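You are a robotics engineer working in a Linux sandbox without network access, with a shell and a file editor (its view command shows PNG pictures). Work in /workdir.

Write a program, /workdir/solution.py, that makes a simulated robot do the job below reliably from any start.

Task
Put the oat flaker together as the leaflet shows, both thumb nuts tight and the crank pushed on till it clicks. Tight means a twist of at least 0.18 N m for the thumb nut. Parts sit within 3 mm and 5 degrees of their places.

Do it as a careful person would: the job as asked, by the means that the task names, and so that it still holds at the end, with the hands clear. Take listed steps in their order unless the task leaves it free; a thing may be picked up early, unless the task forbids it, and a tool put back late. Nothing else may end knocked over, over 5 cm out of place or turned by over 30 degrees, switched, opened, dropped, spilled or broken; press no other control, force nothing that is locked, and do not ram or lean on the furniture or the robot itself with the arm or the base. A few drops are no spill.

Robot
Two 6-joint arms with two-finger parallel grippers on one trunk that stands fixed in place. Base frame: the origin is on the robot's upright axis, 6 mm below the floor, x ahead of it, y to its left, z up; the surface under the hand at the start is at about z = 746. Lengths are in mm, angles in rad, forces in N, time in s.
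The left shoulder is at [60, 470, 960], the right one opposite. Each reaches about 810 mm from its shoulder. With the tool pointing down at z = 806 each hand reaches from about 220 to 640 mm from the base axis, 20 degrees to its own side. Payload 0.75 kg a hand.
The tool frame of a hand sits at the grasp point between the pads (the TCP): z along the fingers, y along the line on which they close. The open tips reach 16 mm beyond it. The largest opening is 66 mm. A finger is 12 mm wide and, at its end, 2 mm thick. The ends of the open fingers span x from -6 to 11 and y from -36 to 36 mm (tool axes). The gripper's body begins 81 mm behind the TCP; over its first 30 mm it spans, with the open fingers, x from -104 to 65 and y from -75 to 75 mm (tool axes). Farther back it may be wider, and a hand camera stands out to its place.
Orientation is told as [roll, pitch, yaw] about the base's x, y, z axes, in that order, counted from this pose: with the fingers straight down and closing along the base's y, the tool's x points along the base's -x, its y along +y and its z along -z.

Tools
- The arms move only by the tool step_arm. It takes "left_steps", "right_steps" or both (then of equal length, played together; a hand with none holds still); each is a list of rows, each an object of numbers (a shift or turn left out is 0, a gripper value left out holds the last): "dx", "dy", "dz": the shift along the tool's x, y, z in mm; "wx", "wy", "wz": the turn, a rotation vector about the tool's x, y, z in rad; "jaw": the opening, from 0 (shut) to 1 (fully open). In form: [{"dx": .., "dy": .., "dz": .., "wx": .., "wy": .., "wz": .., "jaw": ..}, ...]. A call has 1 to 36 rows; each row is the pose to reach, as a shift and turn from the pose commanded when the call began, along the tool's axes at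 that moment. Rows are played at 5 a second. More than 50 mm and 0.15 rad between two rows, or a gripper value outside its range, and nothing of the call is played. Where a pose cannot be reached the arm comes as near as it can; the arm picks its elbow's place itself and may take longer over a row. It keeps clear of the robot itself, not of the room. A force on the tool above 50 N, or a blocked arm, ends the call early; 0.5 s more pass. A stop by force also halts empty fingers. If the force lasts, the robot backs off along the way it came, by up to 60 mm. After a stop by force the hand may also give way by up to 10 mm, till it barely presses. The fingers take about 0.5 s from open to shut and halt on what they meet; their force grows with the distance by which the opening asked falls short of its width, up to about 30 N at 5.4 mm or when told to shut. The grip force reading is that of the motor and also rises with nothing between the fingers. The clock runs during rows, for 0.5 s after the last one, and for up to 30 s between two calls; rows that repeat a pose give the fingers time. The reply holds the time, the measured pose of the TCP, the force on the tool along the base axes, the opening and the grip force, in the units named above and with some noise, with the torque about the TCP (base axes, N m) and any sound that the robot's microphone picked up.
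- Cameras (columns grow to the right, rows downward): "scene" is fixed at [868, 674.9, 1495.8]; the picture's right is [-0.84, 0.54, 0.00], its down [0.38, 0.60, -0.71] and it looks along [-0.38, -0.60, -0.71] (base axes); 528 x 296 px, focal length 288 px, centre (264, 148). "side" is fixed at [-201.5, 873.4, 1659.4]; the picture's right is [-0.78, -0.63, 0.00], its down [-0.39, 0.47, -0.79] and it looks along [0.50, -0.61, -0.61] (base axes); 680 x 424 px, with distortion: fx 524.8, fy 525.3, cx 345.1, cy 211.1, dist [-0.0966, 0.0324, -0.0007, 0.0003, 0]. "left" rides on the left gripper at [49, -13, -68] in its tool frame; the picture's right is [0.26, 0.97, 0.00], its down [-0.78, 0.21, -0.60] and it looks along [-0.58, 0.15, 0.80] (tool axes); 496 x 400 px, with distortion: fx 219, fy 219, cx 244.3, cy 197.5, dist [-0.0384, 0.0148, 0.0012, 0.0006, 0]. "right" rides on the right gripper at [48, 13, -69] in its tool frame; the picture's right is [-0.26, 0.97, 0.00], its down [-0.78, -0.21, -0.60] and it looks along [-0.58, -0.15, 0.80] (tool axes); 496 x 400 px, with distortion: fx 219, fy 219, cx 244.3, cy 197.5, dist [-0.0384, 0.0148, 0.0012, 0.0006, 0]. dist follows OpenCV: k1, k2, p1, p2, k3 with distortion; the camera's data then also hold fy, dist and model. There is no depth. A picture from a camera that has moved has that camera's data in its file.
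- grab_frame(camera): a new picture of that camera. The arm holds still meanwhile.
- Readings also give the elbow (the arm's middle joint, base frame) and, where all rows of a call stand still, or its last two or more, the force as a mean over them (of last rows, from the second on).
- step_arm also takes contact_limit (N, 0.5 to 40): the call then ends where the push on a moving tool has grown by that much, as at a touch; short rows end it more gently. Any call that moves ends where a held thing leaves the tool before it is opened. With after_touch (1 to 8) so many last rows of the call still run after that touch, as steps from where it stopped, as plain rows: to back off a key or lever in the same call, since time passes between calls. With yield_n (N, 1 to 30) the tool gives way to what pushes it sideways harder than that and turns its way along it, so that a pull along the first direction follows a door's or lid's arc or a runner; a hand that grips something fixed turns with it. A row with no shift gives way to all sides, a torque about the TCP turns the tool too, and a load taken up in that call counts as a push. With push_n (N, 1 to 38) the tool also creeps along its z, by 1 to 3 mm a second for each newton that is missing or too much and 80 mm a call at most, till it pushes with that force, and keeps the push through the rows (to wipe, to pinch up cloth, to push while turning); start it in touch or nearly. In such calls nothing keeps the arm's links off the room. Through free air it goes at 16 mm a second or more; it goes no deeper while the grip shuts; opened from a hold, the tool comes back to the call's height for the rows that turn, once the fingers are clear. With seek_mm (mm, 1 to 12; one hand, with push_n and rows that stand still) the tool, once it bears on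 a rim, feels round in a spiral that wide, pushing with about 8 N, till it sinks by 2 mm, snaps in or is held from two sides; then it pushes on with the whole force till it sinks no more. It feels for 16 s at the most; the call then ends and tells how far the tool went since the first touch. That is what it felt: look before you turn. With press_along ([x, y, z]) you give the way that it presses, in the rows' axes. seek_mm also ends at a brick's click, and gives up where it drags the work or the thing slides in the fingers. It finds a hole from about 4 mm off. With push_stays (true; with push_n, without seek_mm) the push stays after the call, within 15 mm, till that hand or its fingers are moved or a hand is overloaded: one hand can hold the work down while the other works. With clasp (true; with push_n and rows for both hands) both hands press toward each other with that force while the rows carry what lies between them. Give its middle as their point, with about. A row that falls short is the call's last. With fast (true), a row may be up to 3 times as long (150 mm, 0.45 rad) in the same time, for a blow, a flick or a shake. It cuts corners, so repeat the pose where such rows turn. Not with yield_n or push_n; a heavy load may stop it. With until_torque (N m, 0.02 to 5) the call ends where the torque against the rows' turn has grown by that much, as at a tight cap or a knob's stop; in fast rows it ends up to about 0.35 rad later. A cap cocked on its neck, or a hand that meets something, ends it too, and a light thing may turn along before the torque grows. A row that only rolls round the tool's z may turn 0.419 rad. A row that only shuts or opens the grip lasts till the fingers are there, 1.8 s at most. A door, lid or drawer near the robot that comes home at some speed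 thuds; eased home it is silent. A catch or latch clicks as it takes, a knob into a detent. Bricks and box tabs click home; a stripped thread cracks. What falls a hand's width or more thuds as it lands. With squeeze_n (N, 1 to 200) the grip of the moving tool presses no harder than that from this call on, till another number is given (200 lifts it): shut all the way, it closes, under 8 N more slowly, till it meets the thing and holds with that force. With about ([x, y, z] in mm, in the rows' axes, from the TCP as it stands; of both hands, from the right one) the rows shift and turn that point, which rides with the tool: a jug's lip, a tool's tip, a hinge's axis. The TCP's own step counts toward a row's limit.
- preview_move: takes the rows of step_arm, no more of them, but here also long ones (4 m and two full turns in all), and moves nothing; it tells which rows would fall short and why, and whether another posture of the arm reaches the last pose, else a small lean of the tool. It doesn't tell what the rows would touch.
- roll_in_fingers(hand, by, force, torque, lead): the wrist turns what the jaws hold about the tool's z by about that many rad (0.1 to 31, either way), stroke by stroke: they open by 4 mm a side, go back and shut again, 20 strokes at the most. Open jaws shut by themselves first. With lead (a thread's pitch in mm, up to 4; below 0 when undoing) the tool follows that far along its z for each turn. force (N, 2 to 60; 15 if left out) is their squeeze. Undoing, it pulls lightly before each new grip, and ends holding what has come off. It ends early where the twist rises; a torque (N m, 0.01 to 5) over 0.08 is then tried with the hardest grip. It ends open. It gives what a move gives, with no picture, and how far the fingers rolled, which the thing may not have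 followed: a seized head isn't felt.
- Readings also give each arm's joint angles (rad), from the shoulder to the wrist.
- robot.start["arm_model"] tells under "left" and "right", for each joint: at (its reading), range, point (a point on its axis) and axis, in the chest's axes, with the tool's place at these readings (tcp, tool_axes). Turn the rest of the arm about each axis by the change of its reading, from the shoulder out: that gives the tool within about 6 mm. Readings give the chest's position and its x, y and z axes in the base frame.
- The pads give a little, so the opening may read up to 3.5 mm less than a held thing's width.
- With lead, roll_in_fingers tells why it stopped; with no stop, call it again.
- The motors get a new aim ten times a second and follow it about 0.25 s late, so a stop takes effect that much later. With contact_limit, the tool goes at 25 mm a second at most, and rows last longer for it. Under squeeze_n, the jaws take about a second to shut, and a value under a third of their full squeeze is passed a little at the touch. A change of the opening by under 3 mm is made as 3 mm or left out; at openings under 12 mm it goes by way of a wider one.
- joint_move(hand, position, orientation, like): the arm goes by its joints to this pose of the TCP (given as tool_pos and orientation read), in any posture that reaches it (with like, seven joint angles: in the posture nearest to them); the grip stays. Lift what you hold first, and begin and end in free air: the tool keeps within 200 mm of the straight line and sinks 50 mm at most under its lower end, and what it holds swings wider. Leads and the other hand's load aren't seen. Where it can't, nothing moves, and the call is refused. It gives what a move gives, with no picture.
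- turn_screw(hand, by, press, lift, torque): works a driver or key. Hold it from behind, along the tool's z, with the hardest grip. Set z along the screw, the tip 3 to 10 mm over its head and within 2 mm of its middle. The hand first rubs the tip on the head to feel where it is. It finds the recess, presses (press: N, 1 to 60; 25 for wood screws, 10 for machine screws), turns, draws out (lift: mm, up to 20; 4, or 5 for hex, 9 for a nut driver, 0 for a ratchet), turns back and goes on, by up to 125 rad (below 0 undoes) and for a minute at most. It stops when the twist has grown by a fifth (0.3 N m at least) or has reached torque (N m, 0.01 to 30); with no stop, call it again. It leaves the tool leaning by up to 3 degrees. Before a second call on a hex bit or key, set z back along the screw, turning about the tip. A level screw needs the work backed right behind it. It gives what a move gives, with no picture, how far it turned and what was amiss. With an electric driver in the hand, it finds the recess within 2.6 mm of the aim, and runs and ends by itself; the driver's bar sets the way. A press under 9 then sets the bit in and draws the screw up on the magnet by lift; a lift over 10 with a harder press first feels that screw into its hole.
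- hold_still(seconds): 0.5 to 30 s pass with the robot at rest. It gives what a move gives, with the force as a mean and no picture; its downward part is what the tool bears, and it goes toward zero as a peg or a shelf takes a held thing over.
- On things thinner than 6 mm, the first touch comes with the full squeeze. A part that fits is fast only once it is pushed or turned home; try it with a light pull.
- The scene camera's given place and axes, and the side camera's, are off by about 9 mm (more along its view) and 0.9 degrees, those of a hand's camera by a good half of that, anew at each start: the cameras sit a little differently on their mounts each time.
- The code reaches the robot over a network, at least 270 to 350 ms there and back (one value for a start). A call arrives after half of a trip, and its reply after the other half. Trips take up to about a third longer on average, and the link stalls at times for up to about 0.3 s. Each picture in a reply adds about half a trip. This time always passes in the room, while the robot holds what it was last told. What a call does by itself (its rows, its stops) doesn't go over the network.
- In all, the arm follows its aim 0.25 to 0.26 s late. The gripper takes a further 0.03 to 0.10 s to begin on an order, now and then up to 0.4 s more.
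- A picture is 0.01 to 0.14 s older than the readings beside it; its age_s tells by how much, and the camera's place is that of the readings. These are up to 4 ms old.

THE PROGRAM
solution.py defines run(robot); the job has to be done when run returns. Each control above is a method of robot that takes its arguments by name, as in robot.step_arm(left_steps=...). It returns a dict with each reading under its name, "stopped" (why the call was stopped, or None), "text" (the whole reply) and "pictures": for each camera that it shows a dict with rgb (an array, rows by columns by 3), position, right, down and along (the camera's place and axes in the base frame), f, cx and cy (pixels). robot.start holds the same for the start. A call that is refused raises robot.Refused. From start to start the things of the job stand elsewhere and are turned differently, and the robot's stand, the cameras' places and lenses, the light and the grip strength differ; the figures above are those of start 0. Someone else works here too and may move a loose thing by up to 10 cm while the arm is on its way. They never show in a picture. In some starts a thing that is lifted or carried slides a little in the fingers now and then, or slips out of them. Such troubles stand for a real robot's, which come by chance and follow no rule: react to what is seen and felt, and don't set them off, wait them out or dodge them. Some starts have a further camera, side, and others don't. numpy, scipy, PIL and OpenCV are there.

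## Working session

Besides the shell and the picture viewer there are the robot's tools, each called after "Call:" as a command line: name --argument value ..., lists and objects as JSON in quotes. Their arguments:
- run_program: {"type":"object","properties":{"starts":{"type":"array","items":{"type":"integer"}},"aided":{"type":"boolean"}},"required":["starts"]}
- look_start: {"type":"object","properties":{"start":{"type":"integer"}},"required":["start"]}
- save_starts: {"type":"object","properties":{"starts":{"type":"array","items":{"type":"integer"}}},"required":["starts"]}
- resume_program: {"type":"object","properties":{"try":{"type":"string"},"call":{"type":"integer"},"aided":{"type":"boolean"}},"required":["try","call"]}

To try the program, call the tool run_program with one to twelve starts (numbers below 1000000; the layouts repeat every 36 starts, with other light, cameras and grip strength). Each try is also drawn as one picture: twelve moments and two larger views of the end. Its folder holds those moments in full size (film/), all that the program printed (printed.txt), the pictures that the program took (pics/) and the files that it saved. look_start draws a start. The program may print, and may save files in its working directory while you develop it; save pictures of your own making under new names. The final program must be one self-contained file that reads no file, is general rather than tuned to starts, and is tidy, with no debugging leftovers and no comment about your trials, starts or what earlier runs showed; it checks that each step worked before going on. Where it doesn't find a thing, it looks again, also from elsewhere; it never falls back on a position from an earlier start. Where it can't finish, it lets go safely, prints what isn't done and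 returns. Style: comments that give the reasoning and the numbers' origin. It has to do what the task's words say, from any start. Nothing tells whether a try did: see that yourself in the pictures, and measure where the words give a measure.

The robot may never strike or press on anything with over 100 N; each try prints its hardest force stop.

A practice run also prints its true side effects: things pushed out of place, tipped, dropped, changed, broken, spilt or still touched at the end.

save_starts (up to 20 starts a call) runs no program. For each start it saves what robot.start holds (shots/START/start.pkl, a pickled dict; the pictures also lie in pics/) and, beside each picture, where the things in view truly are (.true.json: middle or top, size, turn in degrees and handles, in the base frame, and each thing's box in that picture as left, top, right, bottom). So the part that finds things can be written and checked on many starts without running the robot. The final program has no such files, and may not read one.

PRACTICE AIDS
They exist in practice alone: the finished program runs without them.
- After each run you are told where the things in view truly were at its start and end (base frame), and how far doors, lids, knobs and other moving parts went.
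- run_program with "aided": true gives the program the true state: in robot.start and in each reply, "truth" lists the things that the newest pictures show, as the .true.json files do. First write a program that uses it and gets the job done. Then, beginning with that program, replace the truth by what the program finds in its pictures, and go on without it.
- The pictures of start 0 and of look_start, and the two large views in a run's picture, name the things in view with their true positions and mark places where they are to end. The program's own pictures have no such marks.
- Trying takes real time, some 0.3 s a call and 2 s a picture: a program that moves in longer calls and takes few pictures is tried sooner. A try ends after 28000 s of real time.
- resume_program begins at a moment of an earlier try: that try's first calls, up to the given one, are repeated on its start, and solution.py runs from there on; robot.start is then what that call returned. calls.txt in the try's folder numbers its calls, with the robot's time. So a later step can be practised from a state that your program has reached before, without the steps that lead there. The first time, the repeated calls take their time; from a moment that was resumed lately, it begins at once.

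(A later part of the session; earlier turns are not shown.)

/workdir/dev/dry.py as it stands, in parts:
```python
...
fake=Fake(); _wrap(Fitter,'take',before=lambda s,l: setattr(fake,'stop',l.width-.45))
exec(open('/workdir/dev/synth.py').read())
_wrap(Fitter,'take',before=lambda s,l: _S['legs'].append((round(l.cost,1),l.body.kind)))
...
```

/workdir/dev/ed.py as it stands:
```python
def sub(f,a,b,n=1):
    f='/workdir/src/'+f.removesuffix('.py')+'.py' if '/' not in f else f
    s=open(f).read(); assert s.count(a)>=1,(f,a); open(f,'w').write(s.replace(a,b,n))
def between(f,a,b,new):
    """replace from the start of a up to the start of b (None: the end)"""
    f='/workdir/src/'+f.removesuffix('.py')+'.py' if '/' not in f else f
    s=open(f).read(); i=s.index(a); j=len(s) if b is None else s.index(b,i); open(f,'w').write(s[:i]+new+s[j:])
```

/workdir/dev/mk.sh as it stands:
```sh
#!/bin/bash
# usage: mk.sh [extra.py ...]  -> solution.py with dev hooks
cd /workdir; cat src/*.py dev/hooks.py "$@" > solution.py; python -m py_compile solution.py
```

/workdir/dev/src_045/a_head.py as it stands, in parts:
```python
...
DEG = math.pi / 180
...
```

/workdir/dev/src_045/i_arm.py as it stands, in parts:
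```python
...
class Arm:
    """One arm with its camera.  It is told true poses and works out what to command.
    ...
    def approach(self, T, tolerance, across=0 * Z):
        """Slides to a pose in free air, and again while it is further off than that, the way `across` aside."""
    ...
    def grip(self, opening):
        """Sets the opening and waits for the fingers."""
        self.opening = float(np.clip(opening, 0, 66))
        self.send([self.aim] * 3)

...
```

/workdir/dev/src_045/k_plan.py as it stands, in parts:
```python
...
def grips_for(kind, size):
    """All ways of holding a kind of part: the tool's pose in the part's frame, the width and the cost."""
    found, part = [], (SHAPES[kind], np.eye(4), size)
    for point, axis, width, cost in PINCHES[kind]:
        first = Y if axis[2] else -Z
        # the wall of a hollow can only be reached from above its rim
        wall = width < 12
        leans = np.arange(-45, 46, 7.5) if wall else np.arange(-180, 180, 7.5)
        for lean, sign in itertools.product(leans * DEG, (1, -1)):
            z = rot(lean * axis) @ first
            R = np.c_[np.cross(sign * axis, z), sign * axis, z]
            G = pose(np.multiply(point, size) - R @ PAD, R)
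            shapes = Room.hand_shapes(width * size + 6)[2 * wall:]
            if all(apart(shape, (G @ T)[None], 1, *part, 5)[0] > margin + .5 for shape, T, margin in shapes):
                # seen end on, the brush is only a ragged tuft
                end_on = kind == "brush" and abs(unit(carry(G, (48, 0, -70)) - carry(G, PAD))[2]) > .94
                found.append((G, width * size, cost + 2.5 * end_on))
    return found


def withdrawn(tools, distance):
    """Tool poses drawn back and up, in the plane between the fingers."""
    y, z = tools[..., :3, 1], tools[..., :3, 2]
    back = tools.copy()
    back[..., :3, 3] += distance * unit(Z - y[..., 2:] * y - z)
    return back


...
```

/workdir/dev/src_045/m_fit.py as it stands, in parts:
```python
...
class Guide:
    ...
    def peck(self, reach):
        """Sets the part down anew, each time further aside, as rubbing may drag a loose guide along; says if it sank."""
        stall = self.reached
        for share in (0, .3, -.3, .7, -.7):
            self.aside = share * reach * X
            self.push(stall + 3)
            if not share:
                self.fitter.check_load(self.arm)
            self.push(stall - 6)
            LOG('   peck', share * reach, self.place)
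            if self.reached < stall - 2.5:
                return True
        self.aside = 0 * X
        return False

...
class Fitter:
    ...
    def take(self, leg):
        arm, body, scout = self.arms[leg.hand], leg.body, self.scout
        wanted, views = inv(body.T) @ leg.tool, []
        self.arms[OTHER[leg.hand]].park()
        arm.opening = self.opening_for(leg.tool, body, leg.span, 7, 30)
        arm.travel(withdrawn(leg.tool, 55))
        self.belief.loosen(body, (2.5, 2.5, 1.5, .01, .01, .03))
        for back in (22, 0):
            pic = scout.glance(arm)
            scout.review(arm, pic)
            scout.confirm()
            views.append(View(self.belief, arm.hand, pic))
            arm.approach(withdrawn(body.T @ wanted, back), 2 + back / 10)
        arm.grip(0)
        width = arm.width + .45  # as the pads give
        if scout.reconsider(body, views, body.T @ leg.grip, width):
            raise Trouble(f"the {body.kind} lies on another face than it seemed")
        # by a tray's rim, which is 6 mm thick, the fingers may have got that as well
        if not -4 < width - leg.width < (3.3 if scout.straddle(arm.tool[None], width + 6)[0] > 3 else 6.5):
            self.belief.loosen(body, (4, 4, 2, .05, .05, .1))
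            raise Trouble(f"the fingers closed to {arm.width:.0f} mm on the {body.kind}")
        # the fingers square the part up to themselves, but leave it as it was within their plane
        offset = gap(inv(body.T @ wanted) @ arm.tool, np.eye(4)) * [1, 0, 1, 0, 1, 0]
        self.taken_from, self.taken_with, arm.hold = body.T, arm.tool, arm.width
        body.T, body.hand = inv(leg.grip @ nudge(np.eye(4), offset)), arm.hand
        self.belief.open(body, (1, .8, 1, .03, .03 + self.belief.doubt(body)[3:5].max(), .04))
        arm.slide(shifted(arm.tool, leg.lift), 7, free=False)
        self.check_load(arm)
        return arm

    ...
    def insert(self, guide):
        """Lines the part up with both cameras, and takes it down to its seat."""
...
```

```bash
cd /workdir; cat src/i_arm.py
```

```text
# ---------------------------------------------------------------- moving and looking

class Arm:
    """One arm with its camera.  It is told true poses and works out what to command.

    Rows count from the commanded pose, so that is tracked in `aim`, as joint angles.  A joint
    rests off its aim by its sag under weight, and trails it by its friction, which grows with
    the load; both are made up for, and what is left is learnt for each way of turning.
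    """

    SAG = np.array([0, 2.85, 3.3, 8, 5, 0]) / 1000  # rad for each N m
    DRAG = np.array([4.2, 3, 1.5, 3.5, 2, 8]) / 1000
    DRAG_PER_TORQUE = np.array([0, 1.5, 2.2, 5, 5, 0]) / 1000
    TRUST = np.array([.5, .6, .5, .2, .2, .15])  # the wrist's joints stop at random within 4 mrad
    YIELD = 1 / np.array([60, 265, 227, 78, 150, 10.4])  # rad for each N m: how far a blocked joint's aim must lead
    FULL = 200  # the squeeze that stands for no limit

    def __init__(self, robot, belief, room, hand, arms):
        self.robot, self.belief, self.room, self.hand, self.arms = robot, belief, room, hand, arms
        self.aim, self.sure, self.learnt = None, False, np.zeros((2, 6))
        self.prop = np.zeros(6)  # what the robot adds to the command after a stop, so that the arm sags no further
        self.opening = 66.0  # as asked for; the belief has it as read
        self.hold = 0.0  # the opening as read when the load was taken
        self.squeeze = self.squeeze_told = self.FULL
        self.dropped, self.heard, self.mounts = None, "", []

    @property
    def tool(self):
        return self.belief.tool(self.hand)

    @property
    def load(self):
        return self.belief.held(self.hand)

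    @property
    def width(self):
        return self.belief.jaws[self.hand]

    @property
    def joints(self):
        q = self.belief.q[self.hand]
        return q + self.belief.error(self.hand, q)

    def note(self, reply):
        """The tool's pose is read more finely than the joints are, so their angles are worked out from it."""
        for hand, sign in zip(HANDS, (-1, 1)):
            rough = np.delete(reply[hand + "_joint angles"], 2) * [sign, 1, 1, sign, 1, sign]
            R = Rotation.from_euler("xyz", reply[hand + "_orientation"]).as_matrix() @ FINGERS_DOWN
            q = joints_for(hand, pose(reply[hand + "_tool_pos"], R))
            self.belief.moved(hand, q if np.abs(q - rough).max() < .02 else rough)
            self.belief.jaws[hand] = reply[hand + "_gripper_width"]
        self.heard += "".join(line for line in reply["text"].splitlines() if line.startswith("heard"))
        return reply

    def jump(self, q):
        """Goes to these joint readings with a joint move, after which the commanded pose is known exactly."""
        T, sign = tool_at(self.hand, q), -1 if self.hand == "left" else 1
        with contextlib.suppress(self.robot.Refused):
            self.note(self.robot.joint_move(
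                hand=self.hand, like=np.insert(q * [sign, 1, 1, sign, 1, sign], 2, 0).tolist(), position=T[:3, 3].tolist(),
                orientation=Rotation.from_matrix(T[:3, :3] @ FINGERS_DOWN).as_euler("xyz").tolist()))
            self.aim, self.sure, self.prop = q.copy(), True, np.zeros(6)

    def aims_for(self, path):
        """The aims that take the joints along a path of true angles, and the way each turns last."""
        hand, before, aims = self.hand, self.belief.q[self.hand], []
        for i, true in enumerate(path):
            q = true - self.belief.error(hand, true)
            torque = self.belief.torques(hand, true)
            drag = self.DRAG + self.DRAG_PER_TORQUE * np.abs(torque)
            low, high = -self.SAG * torque - drag + self.learnt[0], -self.SAG * torque + drag + self.learnt[1]
            if i == 0:
                way = np.clip(2 * (self.aim - before - low) / np.maximum(high - low, .002) - 1, -1, 1)
            way = np.clip(way + (q - before) / .0015, -1, 1)
            aims.append(q + low + (high - low) * (way + 1) / 2)
            before = q
        return aims, way

    def lead(self, force):
        """What to add to the aims for the tool to press with that force."""
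        return self.YIELD * (force @ jacobian(self.hand, self.joints)[:3]) / 1000

    def rows(self, aims):
        back = inv(tool_at(self.hand, self.aim - self.prop))
        steps = [gap(back @ tool_at(self.hand, q - self.prop), np.eye(4)).tolist() for q in aims]
        return [dict(zip(("dx", "dy", "dz", "wx", "wy", "wz"), step), jaw=self.opening / 66) for step in steps]

    def play(self, moves, **options):
        """One call of the robot; `moves` has the aims for this arm, or for both."""
        rows = {arm.hand + "_steps": arm.rows(aims) for arm, aims in moves.items()}
        if self.squeeze != self.squeeze_told:
            options["squeeze_n"] = self.squeeze
        try:
            reply = self.note(self.robot.step_arm(**rows, **options))
            self.squeeze_told = self.squeeze
        except self.robot.Refused as refusal:
            raise NoWay(f"the {self.hand} arm's move was refused: {refusal}") from refusal
        stopped = reply["stopped"] or "out of reach" * ("out of reach" in reply["text"])
        self.room.shyness += 5 * ("robot's body" in reply["text"])
        for arm in self.arms.values():
            arm.aim, q = moves.get(arm, [arm.aim])[-1], self.belief.q[arm.hand]
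            # a stop sets the commanded pose to the measured one, that of the idle arm too
            if reply["stopped"] or stopped and arm in moves:
                arm.aim, arm.sure = q - self.SAG * self.belief.torques(arm.hand, q), False
            if reply["stopped"]:
                arm.prop = arm.aim - q
        if self.load and ("left the tool" in stopped or self.width < min(2, self.hold - 3)):
            self.lose()
        if stopped:
            raise Stopped(f"the {self.hand} arm stopped: {stopped}")
        return reply

    def lose(self):
        self.dropped = self.load
        self.belief.release(self.dropped, (3, 3, 3, .1, .1, .1))
        raise Trouble(f"the {self.dropped.kind} has left the fingers")

    def send(self, aims):
        """Plays aims as rows; steps that are too long for a row are split."""
        split, before = [], self.aim
        for aim in aims:
            step = gap(tool_at(self.hand, aim), tool_at(self.hand, before))
            parts = max(1, math.ceil(np.linalg.norm(step[:3]) / 47), math.ceil(np.linalg.norm(step[3:]) / .14))
            split += [before + (aim - before) * (i + 1) / parts for i in range(parts)]
            before = aim
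        return [self.play({self: split[first:first + 36]}) for first in range(0, len(split), 36)][-1]

    def follow(self, path, speed, free=True, rest=0, wait=0):
        """Goes along true joint angles at about `speed` mm a row, after `wait` still rows and before `rest` more."""
        path = np.array([self.joints] + list(path))
        tools = [tool_at(self.hand, q) for q in path]
        steps = np.array([gap(b, a) for a, b in zip(tools, tools[1:])])
        rows = np.maximum.reduce([np.linalg.norm(steps[:, :3], axis=1) / speed,
                                  np.linalg.norm(steps[:, 3:], axis=1) / np.minimum(.13, speed / 150),
                                  np.abs(np.diff(path, axis=0)).max(1) / .2]) + 1e-6
        along = np.r_[0, np.cumsum(rows)]
        count = math.ceil(along[-1] + min(2, along[-1]))
        pace = np.minimum(np.minimum(np.arange(count) + 1, count - np.arange(count)) / 3, 1)
        marks = np.cumsum(pace) / pace.sum() * along[-1]
        aims, way = self.aims_for(np.stack([np.interp(marks, along, column) for column in path.T], 1))
        reply = self.send([self.aim] * wait + aims + aims[-1:] * rest)
        if free and not self.sure:
            self.aim = self.aim + np.clip(self.joints - path[-1], -.05, .05) * .8
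        elif free:
            # joint errors that cancel at the tool, as shoulder's and elbow's do at full length, aren't friction's
            J = jacobian(self.hand, self.joints) * np.c_[[1, 1, 1, 200, 200, 200]] / 80
            miss = np.linalg.solve(J.T @ J + np.eye(6), J.T @ J @ (path[-1] - self.joints))
            miss *= self.TRUST * .008 / np.maximum(np.abs(miss), max(.008, *np.abs(miss[1:3])))
            self.learnt = np.clip(self.learnt + miss * np.array([way < -.9, way > .9]), -.02, .02)
        return reply

    def path_through(self, poses, giving=False):
        """Joint angles for poses that lie close together, or None where the arm can't follow them.

        If `giving`, the wrist stays at its limits where the poses would take it beyond.
        """
        path, low, high = joints_for(self.hand, poses), LOWEST + [0, 0, .33, .02, 0, .02], HIGHEST - .02
        if giving:
            path[1:, 3:] = np.clip(np.unwrap(path, axis=0), low + .02, high - .02)[1:, 3:]
        fine = (path[1:] > low).all() and (path[1:] < high).all()
        return path if fine and np.abs(np.diff(path, axis=0)).max(initial=0) < .5 else None

    def slide(self, T, speed=12, free=True, rest=0):
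        """Goes straight to a true pose."""
        d = gap(T, self.tool)
        count = 2 + int(np.linalg.norm(d[:3]) / 12 + np.linalg.norm(d[3:]) / .08)
        # with a nearly straight wrist the joints turn fast, which takes finer steps
        for steps in (count, 8 * count):
            path = self.path_through([nudge(self.tool, d * t) for t in np.linspace(0, 1, steps)])
            if path is not None:
                return self.follow(path[1:], speed, free, rest)
        raise NoWay(f"the {self.hand} arm can't go straight there")

    def approach(self, T, tolerance, across=0 * Z):
        """Slides to a pose in free air, and again while it is further off than that, the way `across` aside."""
        learnt, misses, end = self.learnt, [], self.load.T if self.load else np.eye(4)
        for _ in range(3):
            self.slide(T, 6, rest=1)
            miss = gap(T @ end, self.tool @ end)[:3]
            misses.append(miss - .7 * (miss @ across) * across)
            if np.linalg.norm(misses[-1]) < tolerance:
                return
        # if it came no nearer, it is touching something, and there was nothing to learn
        if misses[-1] @ misses[0] > .7 * misses[0] @ misses[0]:
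            self.learnt = learnt

    def withdraw(self):
        """Takes the empty hand back and up from what it has been at, as far as the arm allows."""
        for back in (withdrawn(self.tool, 55), self.tool @ pose(-45 * Z), withdrawn(self.tool, 25)):
            with contextlib.suppress(NoWay):
                return self.slide(back, 6, free=False)
        raise NoWay(f"the {self.hand} hand can't draw back")

    def ascent(self, T, height):
        """The way up from T, drawn in toward the shoulder where the arm would be too near its full length."""
        poses, wrist = [], T[:3, 3] - HAND * T[:3, 2] - SHOULDER[self.hand]
        for h in np.linspace(0, height, 2 + int(height / 12)):
            level_reach = math.sqrt(max(max(600 ** 2, wrist @ wrist) - (wrist[2] + h) ** 2, 1))
            poses.append(shifted(T, h * Z - unit(wrist * [1, 1, 0]) * max(0, np.hypot(*wrist[:2]) - level_reach)))
        return self.path_through(poses, giving=True)

    def gaps(self, path, cap=20):
        opening = max(self.width, self.opening)
        return self.room.clearance(self.hand, [tool_at(self.hand, q) for q in path], opening, self.load, cap=cap)

    def arches(self, T):
        """Ways up, across and down to T, the lower first; then the same after a step back from the other arm."""
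        # things may have been moved since they were seen, so an empty hand crosses above them all
        far = self.room.frame is not None and not self.load and np.linalg.norm(gap(T, self.tool)[:2]) > 80
        least = self.room.table + 175 if far else -np.inf
        for aside in (0 * X, SIDE[self.hand] * 90 * Y - 20 * X, -70 * self.tool[:3, 2], SIDE[self.hand] * 60 * Y - 70 * X):
            start = shifted(self.tool, aside)
            higher = max(start[2, 3], T[2, 3])
            back = self.path_through([shifted(self.tool, t * aside) for t in np.linspace(0, 1, 1 + 6 * aside.any())])
            for lift, top in [(0, least), (30, least)] + [(30, max(higher + h, least)) for h in (0, 40, 90, 150, 220)]:
                up, down = (self.ascent(E, max(lift, top - E[2, 3])) for E in (start, T))
                if back is not None and up is not None and down is not None:
                    count = 2 + int(np.abs((up[-1] - down[-1]) * [650, 600, 500, 200, 220, 120]).sum() / 25)
                    yield np.r_[back[1:], up[1:], np.linspace(up[-1], down[-1], count)[1:-1], down[::-1]]

    def route(self, T, needed):
        """The first way to T that keeps 20 mm clear, or else the clearest; and its gaps.  A narrow one only if needed."""
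        ends, ways, narrow = self.gaps([self.joints, joints_for(self.hand, T)]), [], []
        for path in self.arches(T):
            # near its ends the way need be no clearer than the ends are
            places, gaps = np.array([tool_at(self.hand, q)[:3, 3] for q in path]), self.gaps(path)
            away = np.linalg.norm(places[:, None] - [self.tool[:3, 3], T[:3, 3]], axis=2)
            spare = (gaps - np.minimum((ends - 1 + .15 * away).min(1), 20)).min()
            if spare >= 0:
                return path, gaps
            if (gaps > np.minimum((np.minimum(ends, 3) - 1.5 + .02 * away).min(1), 6)).all():
                ways.append((spare, path, gaps))
            elif needed and gaps.min() > min(ends.min(), 3) - 1.5:
                narrow.append((np.minimum(gaps - 6, 0).sum(), path, gaps))
            if len(ways) == 7:
                break
        if not (ways := ways or narrow):
            self.room.barred += [(self.hand, T)] * needed
            raise NoWay(f"the {self.hand} arm finds no clear way")
        return max(ways, key=lambda way: way[0])[1:]

    def anchor(self):
        """Makes sure of the commanded pose again, if there is room for that."""
        if not self.sure and self.gaps([self.joints], 30)[0] >= 30:
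            self.jump(self.aim)

    def travel(self, T, needed=True):
        """The arm trails its aim and so cuts corners; it goes the slower the less room there is."""
        self.anchor()
        path, gaps = self.route(T, needed)
        self.follow(path, np.interp(gaps, (3, 20), (6, 28 if self.load else 42)), rest=1)
        self.anchor()

    def grip(self, opening):
        """Sets the opening and waits for the fingers."""
        self.opening = float(np.clip(opening, 0, 66))
        self.send([self.aim] * 3)

    def look(self):
        pic = Picture(self.robot.grab_frame(camera=self.hand)["pictures"][self.hand])
        # The picture's own pose tells how the arm has settled since the last reading.  It is reckoned
        # with a mount that may be 2 mm off the usual one, which is told by what mostly lies between the two.
        self.mounts.append(gap(inv(tool_at(self.hand, self.belief.q[self.hand])) @ pic.told, MOUNT[self.hand]))
        q = joints_for(self.hand, pic.told @ inv(nudge(MOUNT[self.hand], np.median(self.mounts, 0))))
        if np.abs(q - self.belief.q[self.hand]).max() < .02:
            self.belief.moved(self.hand, q)
        return pic

    def facing(self, point, R, distance, above=25 * DEG):
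        """The tool pose with axes R whose camera has the point `above` its axis, clear of the fingers."""
        ray = MOUNT[self.hand][:3, :3] @ [0, -math.sin(above), math.cos(above)]
        return pose(point - R @ (MOUNT[self.hand][:3, 3] + distance * ray), R)

    def heading(self, point):
        return math.atan2(*(point - SHOULDER[self.hand])[1::-1])

    def view(self, point, distance, turn=0.0, tilt=0.0, roll=0.0, toll=None):
        """Goes where the camera sees the point, as nearly as may be from the side and distance asked.

        `toll` gives a further cost for each place of the camera.
        """
        options, self.opening = [], self.opening if self.load else 66.0
        for swing, lean, far in itertools.product((0, -.3, .3, -.6, .6, -1, 1), np.arange(-20, 101, 15) * DEG,
                                                  (1, 1.15, 1.35, 1.6, 2, 2.5)):
            T = self.facing(point, leaning(self.heading(point) + turn + swing, lean, roll), distance * far)
            options.append((abs(swing) + 1.5 * abs(lean - tilt) + 3 * (far - 1), T))
        costs, tools = (np.array(column) for column in zip(*options))
        costs += .5 * strain(self.hand, tools)
        if toll:
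            costs[np.isfinite(costs)] += [toll(T @ MOUNT[self.hand]) for T in tools[np.isfinite(costs)]]
        for i in np.argsort(costs)[:100]:
            if np.isfinite(costs[i]) and self.gaps([joints_for(self.hand, tools[i])], 25)[0] >= 25:
                with contextlib.suppress(NoWay):
                    return self.travel(tools[i], needed=False)
        raise NoWay(f"the {self.hand} camera finds no place to look from")

    def park(self):
        if np.linalg.norm(gap(self.tool, PARKED[self.hand])[:3]) > 50:
            self.travel(PARKED[self.hand])
```

```bash
cd /workdir; cat src/n_nut.py src/o_crank.py src/z_run.py; cat dev/hooks.py
```

```text
# ---------------------------------------------------------------- the thumb nuts

class Spanner:
    """Runs a nut down its rod and tightens it, in strokes about the rod.

    Mostly the rod is too far off for an upright hand, so the hand leans and swings round it.
    With the full squeeze, a tight nut may turn the whole flaker on the table.  So the nut is run
    down with a light squeeze, at which the pads slip first, and tightened in very short strokes.
    """

    TIGHT = .18  # N m
    LIGHT = 12  # N: the pads then slip at 0.1 to 0.3 N m
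    FEWEST, MOST = 4.7, 8.0  # the turns that a thread may take

    def __init__(self, fitter, step):
        self.fitter, self.scout, self.belief, self.step, self.body = fitter, fitter.scout, fitter.belief, step, step.body
        sweeps = [(self.sweep(arm, tilt), tilt, arm) for arm in fitter.arms.values() for tilt in np.arange(0, 61, 7.5) * DEG]
        self.axes, self.tilt, self.arm = max(sweeps, key=lambda s: len(s[0]) * (1 - s[1] / 3))
        if len(self.axes) < 5:
            raise NoWay(f"no hand can turn the {step.name}")
        self.width, self.friction = 25 * self.belief.size, []
        self.at = self.middle = len(self.axes) // 2

    @property
    def height(self):
        return max(0.0, THREAD - self.step.turns)

    def tools(self, axes, sink=0.0):
        head = carry(self.step.place(self.scout), (self.height + 12 * self.belief.size - sink) * Z)
        return np.array([pose(head - R @ PAD, R) for R in axes])

    def sweep(self, arm, tilt):
        """The tool's axes, 10 degrees apart, along the longest clockwise stroke with that lean."""
        heading = arm.heading(self.body.T[:3, 3])
        axes = np.array([leaning(heading - a * DEG, tilt) for a in range(-140, 141, 10)])
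        tools, middle = self.tools(axes), len(axes) // 2
        fine = (strain(arm.hand, tools) < 2.2) & np.isfinite(strain(arm.hand, withdrawn(tools[middle], 55)))
        # where the wrist is nearly straight, or a joint at the end of its range, the arm would have to flip over
        fine &= np.abs(np.gradient(joints_for(arm.hand, tools), axis=0)).max(1) < .4
        if fine.any():
            fine[fine] = arm.room.clearance(arm.hand, tools[fine], 40, but=[self.body, self.scout.base], alone=True) > 1
        first, last = middle - np.argmin(np.r_[fine[middle::-1], 0]), middle + np.argmin(np.r_[fine[middle:], 0])
        return axes[first + 1:last]

    def swing(self, to, opening, sink=0.0):
        """Sets the fingers and swings the hand; gives the torque on it about the rod, as the last joint feels it."""
        arm, marks = self.arm, np.linspace(self.at, to, abs(to - self.at) + 1).round().astype(int)
        path = arm.path_through(self.tools(self.axes[marks], sink))
        if path is None:
            raise NoWay(f"the {arm.hand} arm can't swing round the {self.step.name}")
        wait, arm.opening, self.at = 2 * (opening != arm.opening), opening, to
        reply = arm.follow(path, 20, free=bool(opening), rest=1, wait=wait)
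        if not opening and abs(arm.width - self.width) > 5:
            raise Trouble(f"the fingers have lost the {self.step.name}")
        return -(reply[arm.hand + "_moment"] @ arm.tool[:3, 2]) / math.cos(self.tilt)

    def back(self, to, look):
        """Swings back with open fingers, which tells the wrist's own friction."""
        self.friction.append(-self.swing(to, self.width + 12))
        if look:
            self.scout.glance(self.arm)
            self.scout.confirm()
            self.arm.approach(self.tools(self.axes)[to], 2)

    def turn(self, to, squeeze):
        """Turns the nut and gives the twist that is felt.  At first a light push helps the thread to take."""
        turns, self.arm.squeeze = (to - self.at) / 36, squeeze
        self.belief.jolt(self.scout.flaker, (.5, .5, .05, .0005, .0005, .006))
        twist = self.swing(to, 0, 2 if self.height > 3 else .3) - np.mean(self.friction)
        self.step.turns += turns
        LOG('STROKE', 'turns %.2f twist %.2f friction %.2f' % (self.step.turns, twist, self.friction[-1]), squeeze)
        return twist

    def run_down(self, snug):
        """Turns lightly till that twist is felt three times running, or the thread must be used up."""
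        last, twists = len(self.axes) - 1, [0, 0, 0]
        while self.step.turns < self.MOST and min(twists[-3:]) < snug:
            # pads that slip a long way roll off the nut, so near the end the strokes are short
            short = self.step.turns + last / 36 > self.FEWEST
            self.back(self.middle - 2 if short else 0, len(self.friction) % 5 == 0)
            twists.append(self.turn(self.middle + 2 if short else last, self.LIGHT) * short)

    def tighten(self):
        """Says whether the twist was felt, or was seen to turn the flaker, which takes over 0.3 N m.

        A leaning hand's reading is off by up to 0.3 N m, so it only counts for much once the thread is used up.
        """
        twists, yaw = [], yaw_of(self.scout.base.T)
        doubt = .3 * math.tan(self.tilt) * (self.step.turns < self.MOST)
        self.back(self.middle, True)
        # the nut has twelve flats, so of three strokes begun 10 degrees apart one holds best
        for begin in (1, -1, 0) * 3:
            twists.append(self.turn(self.at + 1, Arm.FULL))
            self.belief.jolt(self.scout.flaker, (2, 2, .05, .0005, .0005, .06))
            self.back(self.middle + begin, True)
            felt = np.mean(sorted(twists)[-2:]) - doubt
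            if yaw - yaw_of(self.scout.base.T) > 3 * DEG or len(twists) > 3 and felt > self.TIGHT + .14:
                return True
        return felt > self.TIGHT + .03

    def run(self):
        """Says whether the nut is known to be tight."""
        arm = self.arm
        self.fitter.arms[OTHER[arm.hand]].park()
        arm.opening = self.width + 12
        arm.travel(withdrawn(self.tools(self.axes)[self.middle], 30))
        self.scout.glance(arm)
        self.scout.confirm()
        arm.slide(self.tools(self.axes)[self.middle], 6)
        try:
            for snug in (.08, np.inf):
                self.run_down(snug)
                if tight := self.tighten():
                    break
        finally:
            arm.squeeze = Arm.FULL
        arm.withdraw()
        self.belief.jolt(self.scout.flaker, (2, 2, .05, .0005, .0005, .04))
        return tight


# ---------------------------------------------------------------- the crank

class Press:
    """Pushes the crank on till it clicks; before that it would fall off if it were let go.

    That takes more than the loose base stands, so the shut left fingers hold against the shaft's other end.
    """

    LEAD = 3.0  # N, by which the left hand pushes harder: the roller slides at 2 and the base at about 12

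    def __init__(self, guide):
        self.guide, self.scout = guide, guide.scout
        self.left, self.right = (guide.fitter.arms[hand] for hand in HANDS)
        self.lean = None  # the left tool's axes

    @property
    def axis(self):
        return self.scout.base.T[:3, 1]

    @property
    def clicked(self):
        return any(sound in self.right.heard for sound in ("snap", "click"))

    def prop(self, R, back):
        """The left tool with the upper edge of its tips on the shaft's line, that far out from the block."""
        return pose(self.scout.on_base((-SEAT_X, ROD_Y + 9, AXLE_Z + 1.5)) + back * self.axis - R @ TIP_NEAR, R)

    @property
    def tips(self):
        """How far the left tips are from the block, and from the shaft's line."""
        miss = gap(self.left.tool, self.prop(self.lean, 0))[:3]
        return miss @ self.axis, np.linalg.norm(np.cross(miss, self.axis))

    def brace(self):
        """Brings the left fingertips to the shaft, which barely stands out of its block."""
        arm, scout, yaw = self.left, self.scout, yaw_of(self.scout.base.T)
        axes = np.array([leaning(yaw - turn * DEG, tilt * DEG)
                         for turn in (105, 90, 75, 60, 45) for tilt in (45, 55, 65, 75, 85)])
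        near, far = (np.array([self.prop(R, back) for R in axes]) for back in (5, 25))
        costs = np.maximum(strain(arm.hand, near), strain(arm.hand, far)) + 2 * axes[:, :, 2] @ self.axis
        costs[arm.room.clearance(arm.hand, near, 0, but=scout.of_kind("long roller"), cap=3) < 1.5] = np.inf
        if costs.min() == np.inf:
            raise NoWay("the left hand can't reach the end of the long roller")
        self.lean, arm.opening = axes[costs.argmin()], 0.0
        arm.travel(self.prop(self.lean, 25))
        scout.glance(arm)
        scout.confirm()
        self.touch()

    def touch(self):
        """The soft arm skids aside by as much as it aims beyond the shaft, so a further touch aims where that was felt."""
        aim = -2
        for _ in range(3):
            self.left.approach(self.prop(self.lean, 10), 1.5, across=self.axis)
            self.left.slide(self.prop(self.lean, aim), 2, free=False, rest=1)
            out, aside = self.tips
            LOG('BRACE', 'aim %.1f out %.1f aside %.1f' % (aim, out, aside), gap(self.left.tool, self.prop(self.lean, 0))[:3])
            if aside < 2.5:
                break
            aim = np.clip(out - 1, -2, 5)
        self.squeeze({}, [1, 1])

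    def squeeze(self, stands, forces):
        """Presses along the shaft with one force for each row: the left hand, and any other from its pose in `stands`."""
        moves = {}
        for arm, T in {self.left: self.prop(self.lean, self.tips[0] - 1), **stands}.items():
            rest = arm.aims_for([joints_for(arm.hand, T)])[0][0]
            pushes = [self.axis * (force if arm is self.right else -force - self.LEAD) for force in forces]
            moves[arm] = [rest + arm.lead(push) for push in pushes]
        list(moves)[-1].play(moves, fast=True)

    def pulse(self, force):
        """Pushes briefly, as an arm that stays far behind its aim for 0.6 s counts as blocked."""
        if self.tips[1] > 4.5:
            self.touch()
        stand = pose(self.right.tool[:3, 3] + 1.5 * self.axis, self.guide.tool(0)[:3, :3])
        with contextlib.suppress(Stopped, NoWay):
            self.squeeze({self.right: stand}, [5, force, force, 4, 1])
        LOG('PRESS', force, self.clicked, self.guide.place, 'tips %.1f %.1f' % self.tips)

    def run(self):
        guide, left = self.guide, self.left
        guide.fitter.offer(guide)
        self.brace()
        self.right.heard = ""
        guide.enter(guide.rims[0])
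        guide.lower(END_PLAY + 1)
        for force in range(8, 30, 3):
            # the hub slides easily up to its catch; if it doesn't, it isn't on the shaft
            if not self.clicked and (force < 15 or guide.reached < END_PLAY + 6):
                self.pulse(force)
        left.slide(shifted(left.tool, 25 * self.axis), 6, free=False)
        left.park()
        self.scout.belief.jolt(self.scout.flaker, (2, 2, .1, .001, .001, .02))
        guide.fitter.check_load(self.right)
        if not self.clicked:
            guide.push(END_PLAY + 12)  # a light pull, in case the click wasn't heard
            LOG('PULL', guide.reached)
            if guide.reached > END_PLAY + 2:
                raise Trouble("the crank doesn't click")
        # the roller is left in the middle of its play
        side = np.sign(guide.reached)
        for beyond in np.arange(0, 12, 1.5):
            if side * guide.reached > .6:
                guide.push(-side * beyond)
        LOG('SEAT', 'crank', 'height %.1f' % guide.reached)


# ---------------------------------------------------------------- the job

# Besides the troubles that are foreseen, a wild picture or reading may upset the arithmetic.
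SETBACKS = Trouble, ArithmeticError, ValueError, IndexError, cv2.error


class Job:
    ATTEMPTS = 9  # for each step; a part may have to be set down and taken anew up to three times

    def __init__(self, robot):
        self.belief = Belief()
        self.room = Room(self.belief)
        self.arms = {}
        for hand in HANDS:
            self.arms[hand] = Arm(robot, self.belief, self.room, hand, self.arms)
        self.scout = Scout(self.belief, self.room, self.arms)
        self.fitter, self.steps, self.doubts = Fitter(self.scout), leaflet(), []
        self.arms["left"].note(robot.start)
        for hand, arm in self.arms.items():
            arm.aim = self.belief.q[hand].copy()

    def prepare(self):
        scout = self.scout
        for hand, arm in self.arms.items():
            arm.jump(joints_for(hand, PARKED[hand]))
        self.persist(scout.find_base)
        for hand in ("right", "left"):
            self.persist(scout.calibrate, self.arms[hand])
            self.persist(scout.survey, hand, [kind for kind in KIT if KIT[kind][0] == hand])

    @staticmethod
    def persist(look, *arguments):
        for _ in range(2):
            with contextlib.suppress(*SETBACKS):
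                return look(*arguments)
        return look(*arguments)

    def fetch(self, step):
        """Takes a part of the step's kind one leg on: to its seat, or to a spot from which it can be taken better."""
        scout, fitter = self.scout, self.fitter
        bodies = [body for body in scout.loose if body.kind == step.kind]
        bodies = [body for body in bodies if step.near(scout, body.T)] or bodies
        self.room.make_way([])
        legs = [Planner(scout, body).first_leg(step) for body in bodies]
        if not any(legs):
            self.room.make_way(bodies)
            legs = [Planner(scout, body, bold=True).first_leg(step) for body in bodies]
        if not any(legs):
            # they may have been seen wrongly
            for body in bodies:
                scout.forget(body)
            raise NoWay(f"no grip takes a {step.kind} to its place" if legs else f"no {step.kind} is to be seen")
        leg = min(filter(None, legs), key=lambda leg: leg.cost)
        arm = fitter.take(leg)
        planner = Planner(scout, leg.body)
        seat = planner.best_pose([planner.seat(step)] * (leg.spot is None))
        if seat is None:
            fitter.set_down(arm, leg.spot)
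            return arm
        guide = Guide(fitter, arm, step, seat)
        if step.kind == "crank":
            Press(guide).run()
        else:
            fitter.insert(guide)
        fitter.let_go(arm)
        return arm

    def attempt(self, step):
        scout, fitter = self.scout, self.fitter
        arm = min(self.arms.values(), key=lambda a: np.linalg.norm(gap(a.tool, scout.base.T)[:3]))
        if scout.strayed:
            self.arms[OTHER[arm.hand]].park()
            scout.find_flaker(arm)
        if scout.lost_at is not None or not step.body and not any(body.kind == step.kind for body in scout.loose):
            scout.find_again()
        if not step.body:
            arm = self.fetch(step)
        if step.body and step.kind == "nut":
            fitter.verify(arm, step, max(0, THREAD - step.turns))
            spanner = Spanner(fitter, step)
            tight, arm = spanner.run(), spanner.arm
            LOG('TWIST', tight, step.turns, spanner.arm.hand, spanner.tilt / DEG, len(spanner.axes))
            self.doubts += [f"the {step.name} wasn't felt to get tight"] * (not tight)
        if step.body:
            fitter.verify(arm, step)
            step.done = True

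    def recover(self, step):
        """Gets both hands empty and clear, the idle one first, and notes a part that has fallen."""
        for arm in sorted(self.arms.values(), key=lambda a: bool(a.load)):
            for _ in range(3):
                with contextlib.suppress(*SETBACKS):
                    self.fitter.clear(arm, step)
                    break
            # what fell over its guide may have dropped in, so that is looked for there first
            if arm.dropped and arm.dropped is not step.body:
                self.scout.forget(arm.dropped)
            arm.dropped = None
        step.turns *= bool(step.body)

    def work(self):
        """Each part goes on top of the last, so the work ends at a step that can't be done."""
        for step in self.steps:
            for _ in range(self.ATTEMPTS):
                try:
                    if not step.done and not any(arm.load for arm in self.arms.values()):
                        self.attempt(step)
                except SETBACKS:
                    LOG('TROUBLE', __import__('sys').exc_info()[1])
                    self.recover(step)
            if not step.done:
                return

    def finish(self):
        for arm in self.arms.values():
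            with contextlib.suppress(*SETBACKS):
                if arm.load:
                    self.fitter.put_by(arm)
            with contextlib.suppress(*SETBACKS):
                arm.park()
        undone = [step.name for step in self.steps if not step.done]
        print("Not fitted: " + ", ".join(undone) if undone else "The oat flaker is together", *self.doubts, sep="; ")


def run(robot):
    job = Job(robot)
    try:
        job.prepare()
        job.work()
    except SETBACKS as trouble:
        print(trouble)
    job.finish()
# ======== development hooks (not part of the final program)
import pickle as _pk, time as _tm, traceback as _tb, sys as _sys, io as _io, os as _os
np.set_printoptions(precision=2,suppress=True,linewidth=200)
_NS=globals(); _S=dict(n=0,pics=0,t=0,job=None,log=None,shots=[],cpu=_tm.process_time())
def LOG(*a):
    if _S['log'] is None: _S['log']=open('log.txt','w')
    _S['log'].write('%4d %6.1f '%(_S['n'],_S['t'])+' '.join(('%.2f'%x if isinstance(x,float) else str(x)) for x in a)+'\n'); _S['log'].flush()
class _P(_pk.Pickler):
    def persistent_id(s,o):
        if isinstance(o,type) and _NS.get(o.__name__) is o: return ('c',o.__name__)
        if isinstance(o,Shape):
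            for k,v in SHAPES.items():
                if v is o: return ('s',k)
        if isinstance(o,_Spy) or type(o).__name__ in('Robot','Fake'): return ('r',0)
class _U(_pk.Unpickler):
    def persistent_load(s,p): return _NS[p[1]] if p[0]=='c' else SHAPES[p[1]] if p[0]=='s' else _S.get('robot')
def _dumps(o): f=_io.BytesIO(); _P(f).dump(o); return f.getvalue()
def _loads(b): return _U(_io.BytesIO(b)).load()
class _Cap(BaseException): pass
class _Spy:
    def __init__(s,r): s._r=r; s.start=r.start; s.Refused=r.Refused
    def __getattr__(s,name):
        def call(**k):
            if _S['t']>_NS.get('CAP',3400): LOG('CAPPED'); raise _Cap()
            try: r=getattr(s._r,name)(**k)
            except s.Refused as e: LOG('REFUSED',name,e); raise
            finally: _S['n']+=1
            _S['t']=r.get('time_s',_S['t']); _S['last']=r if name!='grab_frame' else _S.get('last')
            if name=='grab_frame': _S['raw']=r['pictures'][k['camera']]; _S['truth']=r.get('truth')
            odd=[l for l in r.get('text','').split('\n') if l and not l.startswith(('time_s','left_','right_','chest','stops so far','left joints allow','right joints allow'))]
            if odd and name!='grab_frame': LOG('TEXT',name,' | '.join(odd))
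            return r
        return call
def _wrap(cls,name,before=None,after=None):
    f=getattr(cls,name)
    def g(*a,**k):
        if before: before(*a,**k)
        r=f(*a,**k)
        if after: after(r,*a,**k)
        return r
    setattr(cls,name,g)
def _looked(pic,arm):
    pic.n=_S['pics']; _S['pics']+=1; LOG('PIC',pic.n,arm.hand)
    for t in _S.get('truth') or []:
        if _S.get('kind') and t['name'].endswith(_S['kind']): LOG('  TRUTH',t['name'],t['centre'],'yaw',t.get('yaw'),'tilt',t.get('tilt'),t.get('foot_top_z'))
    _os.makedirs('shots',exist_ok=True); _pk.dump(dict(raw=_S['raw'],hand=arm.hand,job=_dumps(_S['job']),n=_S['n']),open('shots/%03d.pkl'%pic.n,'wb'))
_wrap(Arm,'look',after=_looked)
def _matched(m,B,h,pic,body,*a,**k):
    if m.share>0 and (body.hand or m.seen>.3):
        C=B.camera(h); d=gap(C@m.T,B.where(body))
        LOG('  match',body.kind+('*' if body.hand else ''),'share %.2f len %d seen %.2f sur %.1f'%(m.share,m.length,m.seen,m.surprise),d[:3],d[3:]/DEG)
_wrap(Belief,'match',after=_matched)
_wrap(Sighting,'__init__',after=lambda r,s,kind,T,spread,views,*a: len(views)>1 and s.merit>.4 and LOG('  sighting',kind,'%.2f w%.1f p%.2f'%(s.merit,s.weight,s.paint),np.round(s.T[:3,3])))
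_wrap(Scout,'forget',before=lambda s,b: LOG('FORGET',b.kind))
_wrap(Fitter,'take',before=lambda s,l: LOG('TAKE',l.body.kind,l.hand,'cost %.1f tilt %.0f w %.1f'%(l.cost,math.acos(np.clip(-l.tool[2,2],-1,1))/DEG,l.width),'spot',None if l.spot is None else np.round(l.spot[:3,3])))
_wrap(Fitter,'check_load',after=lambda r,s,arm,*o: LOG('  load',gap(arm.load.T,np.eye(4))[:3],'doubt',s.belief.doubt(arm.load)*[1,1,1,57,57,57]))
_wrap(Arm,'grip',after=lambda r,arm,*a,**k: LOG('  grip',arm.hand,'%.1f -> %.1f'%(arm.opening,arm.width)))
_wrap(Job,'attempt',before=lambda job,step: _check('attempt '+step.name))
_wrap(Job,'attempt',before=lambda job,step: _S.update(kind=step.kind))
def _followed(r,arm,path,speed,*a,**k):
    d=gap(arm.tool,tool_at(arm.hand,path[-1])); LOG('  move',arm.hand,'v%d'%np.max(speed),'to',np.round(arm.tool[:3,3],1),'err',np.round(d[:3],1),np.round(d[3:]/DEG,1),'w %.1f'%arm.width,'F',_S['last'][arm.hand+'_ft_force'])
    if arm.sure: open('joints.txt','a').write(repr((arm.hand,arm.aim.tolist(),arm.belief.q[arm.hand].tolist(),list(_S['last'][arm.hand+'_ft_force'])+list(_S['last'][arm.hand+'_moment']),arm.load and arm.load.kind))+'\n')
_wrap(Arm,'follow',after=_followed)
def _report(job):
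    B=job.belief; LOG('size',B.size)
    for h in HANDS: LOG(h,'zero',B['zero',h]*1e3,'give',B['give',h]*1e3,'seat',B['seat',h]*[1,1,1,1e3,1e3,1e3],'learnt',np.round(job.arms[h].learnt.ravel()*1e3))
    for b in B.bodies: T=B.where(b); LOG('BODY',b.kind,np.round(carry(T,b.shape.middle*B.size),1),'yaw %.0f tilt %.1f'%(yaw_of(T)/DEG,math.acos(min(1,T[2,2]))/DEG),'fitted' if b.fitted else '')
def _check(name): _os.makedirs('cp',exist_ok=True); _pk.dump(dict(job=_dumps(_S['job']),n=_S['n']),open('cp/%04d.pkl'%_S['n'],'wb')); LOG('CHECKPOINT',name,'cpu %.0f'%(_tm.process_time()-_S['cpu']))
_wrap(Job,'__init__',before=lambda job,robot: _S.update(job=job))
_wrap(Job,'prepare',after=lambda r,job: (_report(job),_check('prepared')))
def _upgrade(job):
    for a in job.arms.values():
        for k,v in dict(hold=0.,dropped=None,heard='',prop=np.zeros(6),squeeze=200,squeeze_told=200,arms=job.arms,mounts=[]).items(): a.__dict__.setdefault(k,v)
    job.scout.__dict__.setdefault('strayed',False); job.room.__dict__.setdefault('shyness',5.); job.room.__dict__.setdefault('behind',0.); job.room.__dict__.setdefault('barred',[]); job.fitter.__dict__.setdefault('taken_from',None); job.fitter.__dict__.setdefault('taken_with',None); job.__dict__.setdefault('doubts',[])
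    new={s.name:s for s in leaflet()}
    for s in job.steps: s.__dict__.update({k:v for k,v in new[s.name].__dict__.items() if k not in('body','done','turns') or k not in s.__dict__})
_wrap(Scout,'track_flaker',after=lambda r,s,*a: r and LOG('SLID',a[2].kind,s.base.T[:3,3],yaw_of(s.base.T)/DEG))
_wrap(Scout,'find_flaker',before=lambda s,*a: LOG('STRAYED'))
def _guard(cls,name):
    f=getattr(cls,name)
    def g(*a,**k):
        try: return f(*a,**k)
        except Trouble: raise
        except Exception as e: LOG('BUG Error',_tb.format_exc()[-900:]); raise Trouble('bug')
    setattr(cls,name,g)
_guard(Job,'attempt'); _guard(Fitter,'clear')
_run=run
def run(robot):
    _S['robot']=spy=_Spy(robot)
    try:
        if 'RESUME' in _NS:
            cp=_pk.load(open(RESUME,'rb')); _S['n']=cp['n']; _S['job']=job=_loads(cp['job']); _S['last']=robot.start; _upgrade(job); job.arms['left'].note(robot.start); resumed(job)
        else: _run(spy)
    except _Cap: print('capped')
    except Exception: LOG(_tb.format_exc()); print(_tb.format_exc()[-700:])
    finally:
        if _S['job']: _report(_S['job']); _check('end')
def _nearest(arm,q):
    R=arm.room; B=arm.belief; T=tool_at(arm.hand,q)[None]; o=max(arm.width,arm.opening); out=[]
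    for b,th in zip([b.kind for b in B.bodies if not b.hand]+['furniture','deck'],R.things()):
        out.append((R.beside(T,o,[th],30)[0],'hand-'+b))
        if arm.load: out.append((apart(arm.load.shape,T@arm.load.T,B.size,*th,30)[0],'load-'+b))
    return '%.1f %s (all %.1f) at %s'%(*min(out),arm.gaps([q])[0],np.round(T[0,:3,3]))
_route=Arm.route
def _route2(arm,T,*a):
    seen=[]; g=arm.gaps
    def gaps(path,cap=20): r=g(path,cap); seen.append((path,r)); return r
    arm.gaps=gaps
    try: return _route(arm,T,*a)
    except NoWay:
        del arm.gaps
        for path,r in seen[:3*a[0]]: LOG('   NOROUTE',len(path),_nearest(arm,path[int(np.argmin(r))]) if np.isfinite(path).all() else 'nan')
        LOG('   NOROUTE q',arm.joints,joints_for(arm.hand,T)); raise
    finally: arm.__dict__.pop('gaps',None)
Arm.route=_route2
_slide=Arm.slide
def _slide2(arm,T,*a,**k):
    try: return _slide(arm,T,*a,**k)
    except NoWay: LOG('   NOLINE',arm.joints,joints_for(arm.hand,T),gap(T,arm.tool)); raise
Arm.slide=_slide2
```

```bash
cd /workdir; cat > /tmp/e.py <<'EOF'
import sys; sys.path.insert(0,'/workdir/dev')
from ed import *
sub('m_fit',"""            arm.approach(withdrawn(body.T @ wanted, back), 2 + back / 10)
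        arm.grip(0)
""","""            arm.approach(withdrawn(body.T @ wanted, back), 2 + back / 10)
        # the thin cup gives when it is held across, and then clings to the fingertips
        arm.squeeze = Arm.LIGHT if body.kind == "cup" and leg.width > 12 else Arm.FULL
        arm.grip(0)
""")
sub('i_arm',"""    FULL = 200  # the squeeze that stands for no limit
""","""    LIGHT, FULL = 12, 200  # N of squeeze; the latter stands for no limit
""")
sub('n_nut',"""    LIGHT = 12  # N: the pads then slip at 0.1 to 0.3 N m
""","")
sub('n_nut',"self.LIGHT","Arm.LIGHT")
sub('n_nut',"down with a light squeeze, at which the pads slip first, and tightened in very short strokes.","down with a light squeeze, at which the pads slip by 0.3 N m, and tightened in very short strokes.")
sub('k_plan',"""                found.append((G, width * size, cost + 2.5 * end_on))
""","""                # leaning far, the finger inside a narrow hole may wedge
                wedging = wall * width * max(0, abs(lean) - 30 * DEG)
                found.append((G, width * size, cost + 2.5 * end_on + wedging))
""")
sub('m_fit',"for share in (0, .3, -.3, .7, -.7):","for share in (0, .5, -.5, 1.1, -1.1):")
EOF
python /tmp/e.py; diff -r src dev/src_045; grep -n "LIGHT" src/*.py; dev/mk.sh; (timeout 500 python dev/dry.py 25 26 27 2>&1 | tail -20)
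```

```text
diff -r src/i_arm.py dev/src_045/i_arm.py
16c16
<     LIGHT, FULL = 12, 200  # N of squeeze; the latter stands for no limit
---
>     FULL = 200  # the squeeze that stands for no limit
diff -r src/k_plan.py dev/src_045/k_plan.py
41,43c41
<                 # leaning far, the finger inside a narrow hole may wedge
<                 wedging = wall * width * max(0, abs(lean) - 30 * DEG)
<                 found.append((G, width * size, cost + 2.5 * end_on + wedging))
---
>                 found.append((G, width * size, cost + 2.5 * end_on))
diff -r src/m_fit.py dev/src_045/m_fit.py
106c106
<         for share in (0, .5, -.5, 1.1, -1.1):
---
>         for share in (0, .3, -.3, .7, -.7):
167,168d166
<         # the thin cup gives when it is held across, and then clings to the fingertips
<         arm.squeeze = Arm.LIGHT if body.kind == "cup" and leg.width > 12 else Arm.FULL
diff -r src/n_nut.py dev/src_045/n_nut.py
8c8
<     down with a light squeeze, at which the pads slip by 0.3 N m, and tightened in very short strokes.
---
>     down with a light squeeze, at which the pads slip first, and tightened in very short strokes.
11a12
>     LIGHT = 12  # N: the pads then slip at 0.1 to 0.3 N m
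80c81
<             twists.append(self.turn(self.middle + 2 if short else last, Arm.LIGHT) * short)
---
>             twists.append(self.turn(self.middle + 2 if short else last, self.LIGHT) * short)
src/i_arm.py:16:    LIGHT, FULL = 12, 200  # N of squeeze; the latter stands for no limit
src/m_fit.py:168:        arm.squeeze = Arm.LIGHT if body.kind == "cup" and leg.width > 12 else Arm.FULL
src/n_nut.py:80:            twists.append(self.turn(self.middle + 2 if short else last, Arm.LIGHT) * short)
25 ok calls 714 sim 2104 cpu 36 legs 24 []  
26 ok calls 649 sim 1928 cpu 35 legs 20 [(7.2, 'clamp')]  
27 ok calls 661 sim 1903 cpu 70 legs 22 []  
```

```bash
cd /workdir; grep -n "LOG\|#DEV" src/*.py; cat dev/tr.sh
```

```text
src/j_scout.py:275:        LOG('TWINS', kind, best, [int(s.proof) for s in sightings], felt)
src/m_fit.py:52:            LOG('   at', self.place)
src/m_fit.py:70:        LOG('FELT', '%.1f' % (felt - rim))
src/m_fit.py:90:            second = rim - self.reached  #DEV
src/m_fit.py:92:            LOG('ENTRY', self.step.name, again, 'depth %.1f/%.1f/%.1f of %.1f aside %.1f' % (rim - stall, second, rim - self.reached, depth, np.linalg.norm(np.cross(self.place, self.step.way))))
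src/m_fit.py:97:                    LOG('ONROD', self.place)
src/m_fit.py:112:            LOG('   peck', share * reach, self.place)
src/m_fit.py:129:            LOG('JAM', self.step.name, self.reached, stage)
src/m_fit.py:195:        LOG('UNSEEN', body.kind, seen)
src/m_fit.py:256:        LOG('SEAT', step.name, 'height %.1f' % guide.reached)
src/m_fit.py:273:                if votes[-1] or len(seats) < 2: LOG('VERIFY', step.name, votes[-1], 'up %.1f aside %.1f angle %.1f' % (above - height, aside, angle / DEG))  #DEV
src/n_nut.py:70:        LOG('STROKE', 'turns %.2f twist %.2f friction %.2f' % (self.step.turns, twist, self.friction[-1]), squeeze)
src/o_crank.py:57:            LOG('BRACE', 'aim %.1f out %.1f aside %.1f' % (aim, out, aside), gap(self.left.tool, self.prop(self.lean, 0))[:3])
src/o_crank.py:79:        LOG('PRESS', force, self.clicked, self.guide.place, 'tips %.1f %.1f' % self.tips)
src/o_crank.py:98:            LOG('PULL', guide.reached)
src/o_crank.py:106:        LOG('SEAT', 'crank', 'height %.1f' % guide.reached)
src/z_run.py:82:            LOG('TWIST', tight, step.turns, spanner.arm.hand, spanner.tilt / DEG, len(spanner.axes))
src/z_run.py:109:                    LOG('TROUBLE', __import__('sys').exc_info()[1])
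#!/bin/bash
# tr.sh RUN...: only what went wrong (retries, jams, troubles), repeats folded
for r in "$@"; do echo "== $r"; grep -E "ENTRY [a-z ]* [1-9] depth|TROUBLE|FORGET|TEXT|NOLINE|JAM|UNSEEN|STRAYED|TWIST False|PULL|REFUSED|Error|VERIFY.*(False|None)" /workdir/runs/$r/log.txt | grep -v "heard: snap" | sed -E 's/^ *([0-9]+) +[0-9.]+ +/\1 /; s/ +/ /g; s/\[ /[/g; s/(NOLINE).*/\1/; s/(VERIFY.*(False|None)).*/\1/; s/; the commanded pose.*//; s/TEXT step_arm //; s/TROUBLE /!/; s/ depth .*\// /; s/ of [0-9.]*$//' | awk '{n=$1; $1=""; if(seen[$0]++<2) printf "%s%s; ",n,substr($0,1,110)}END{print ""}' | cut -c1-${W:-900}; done
```

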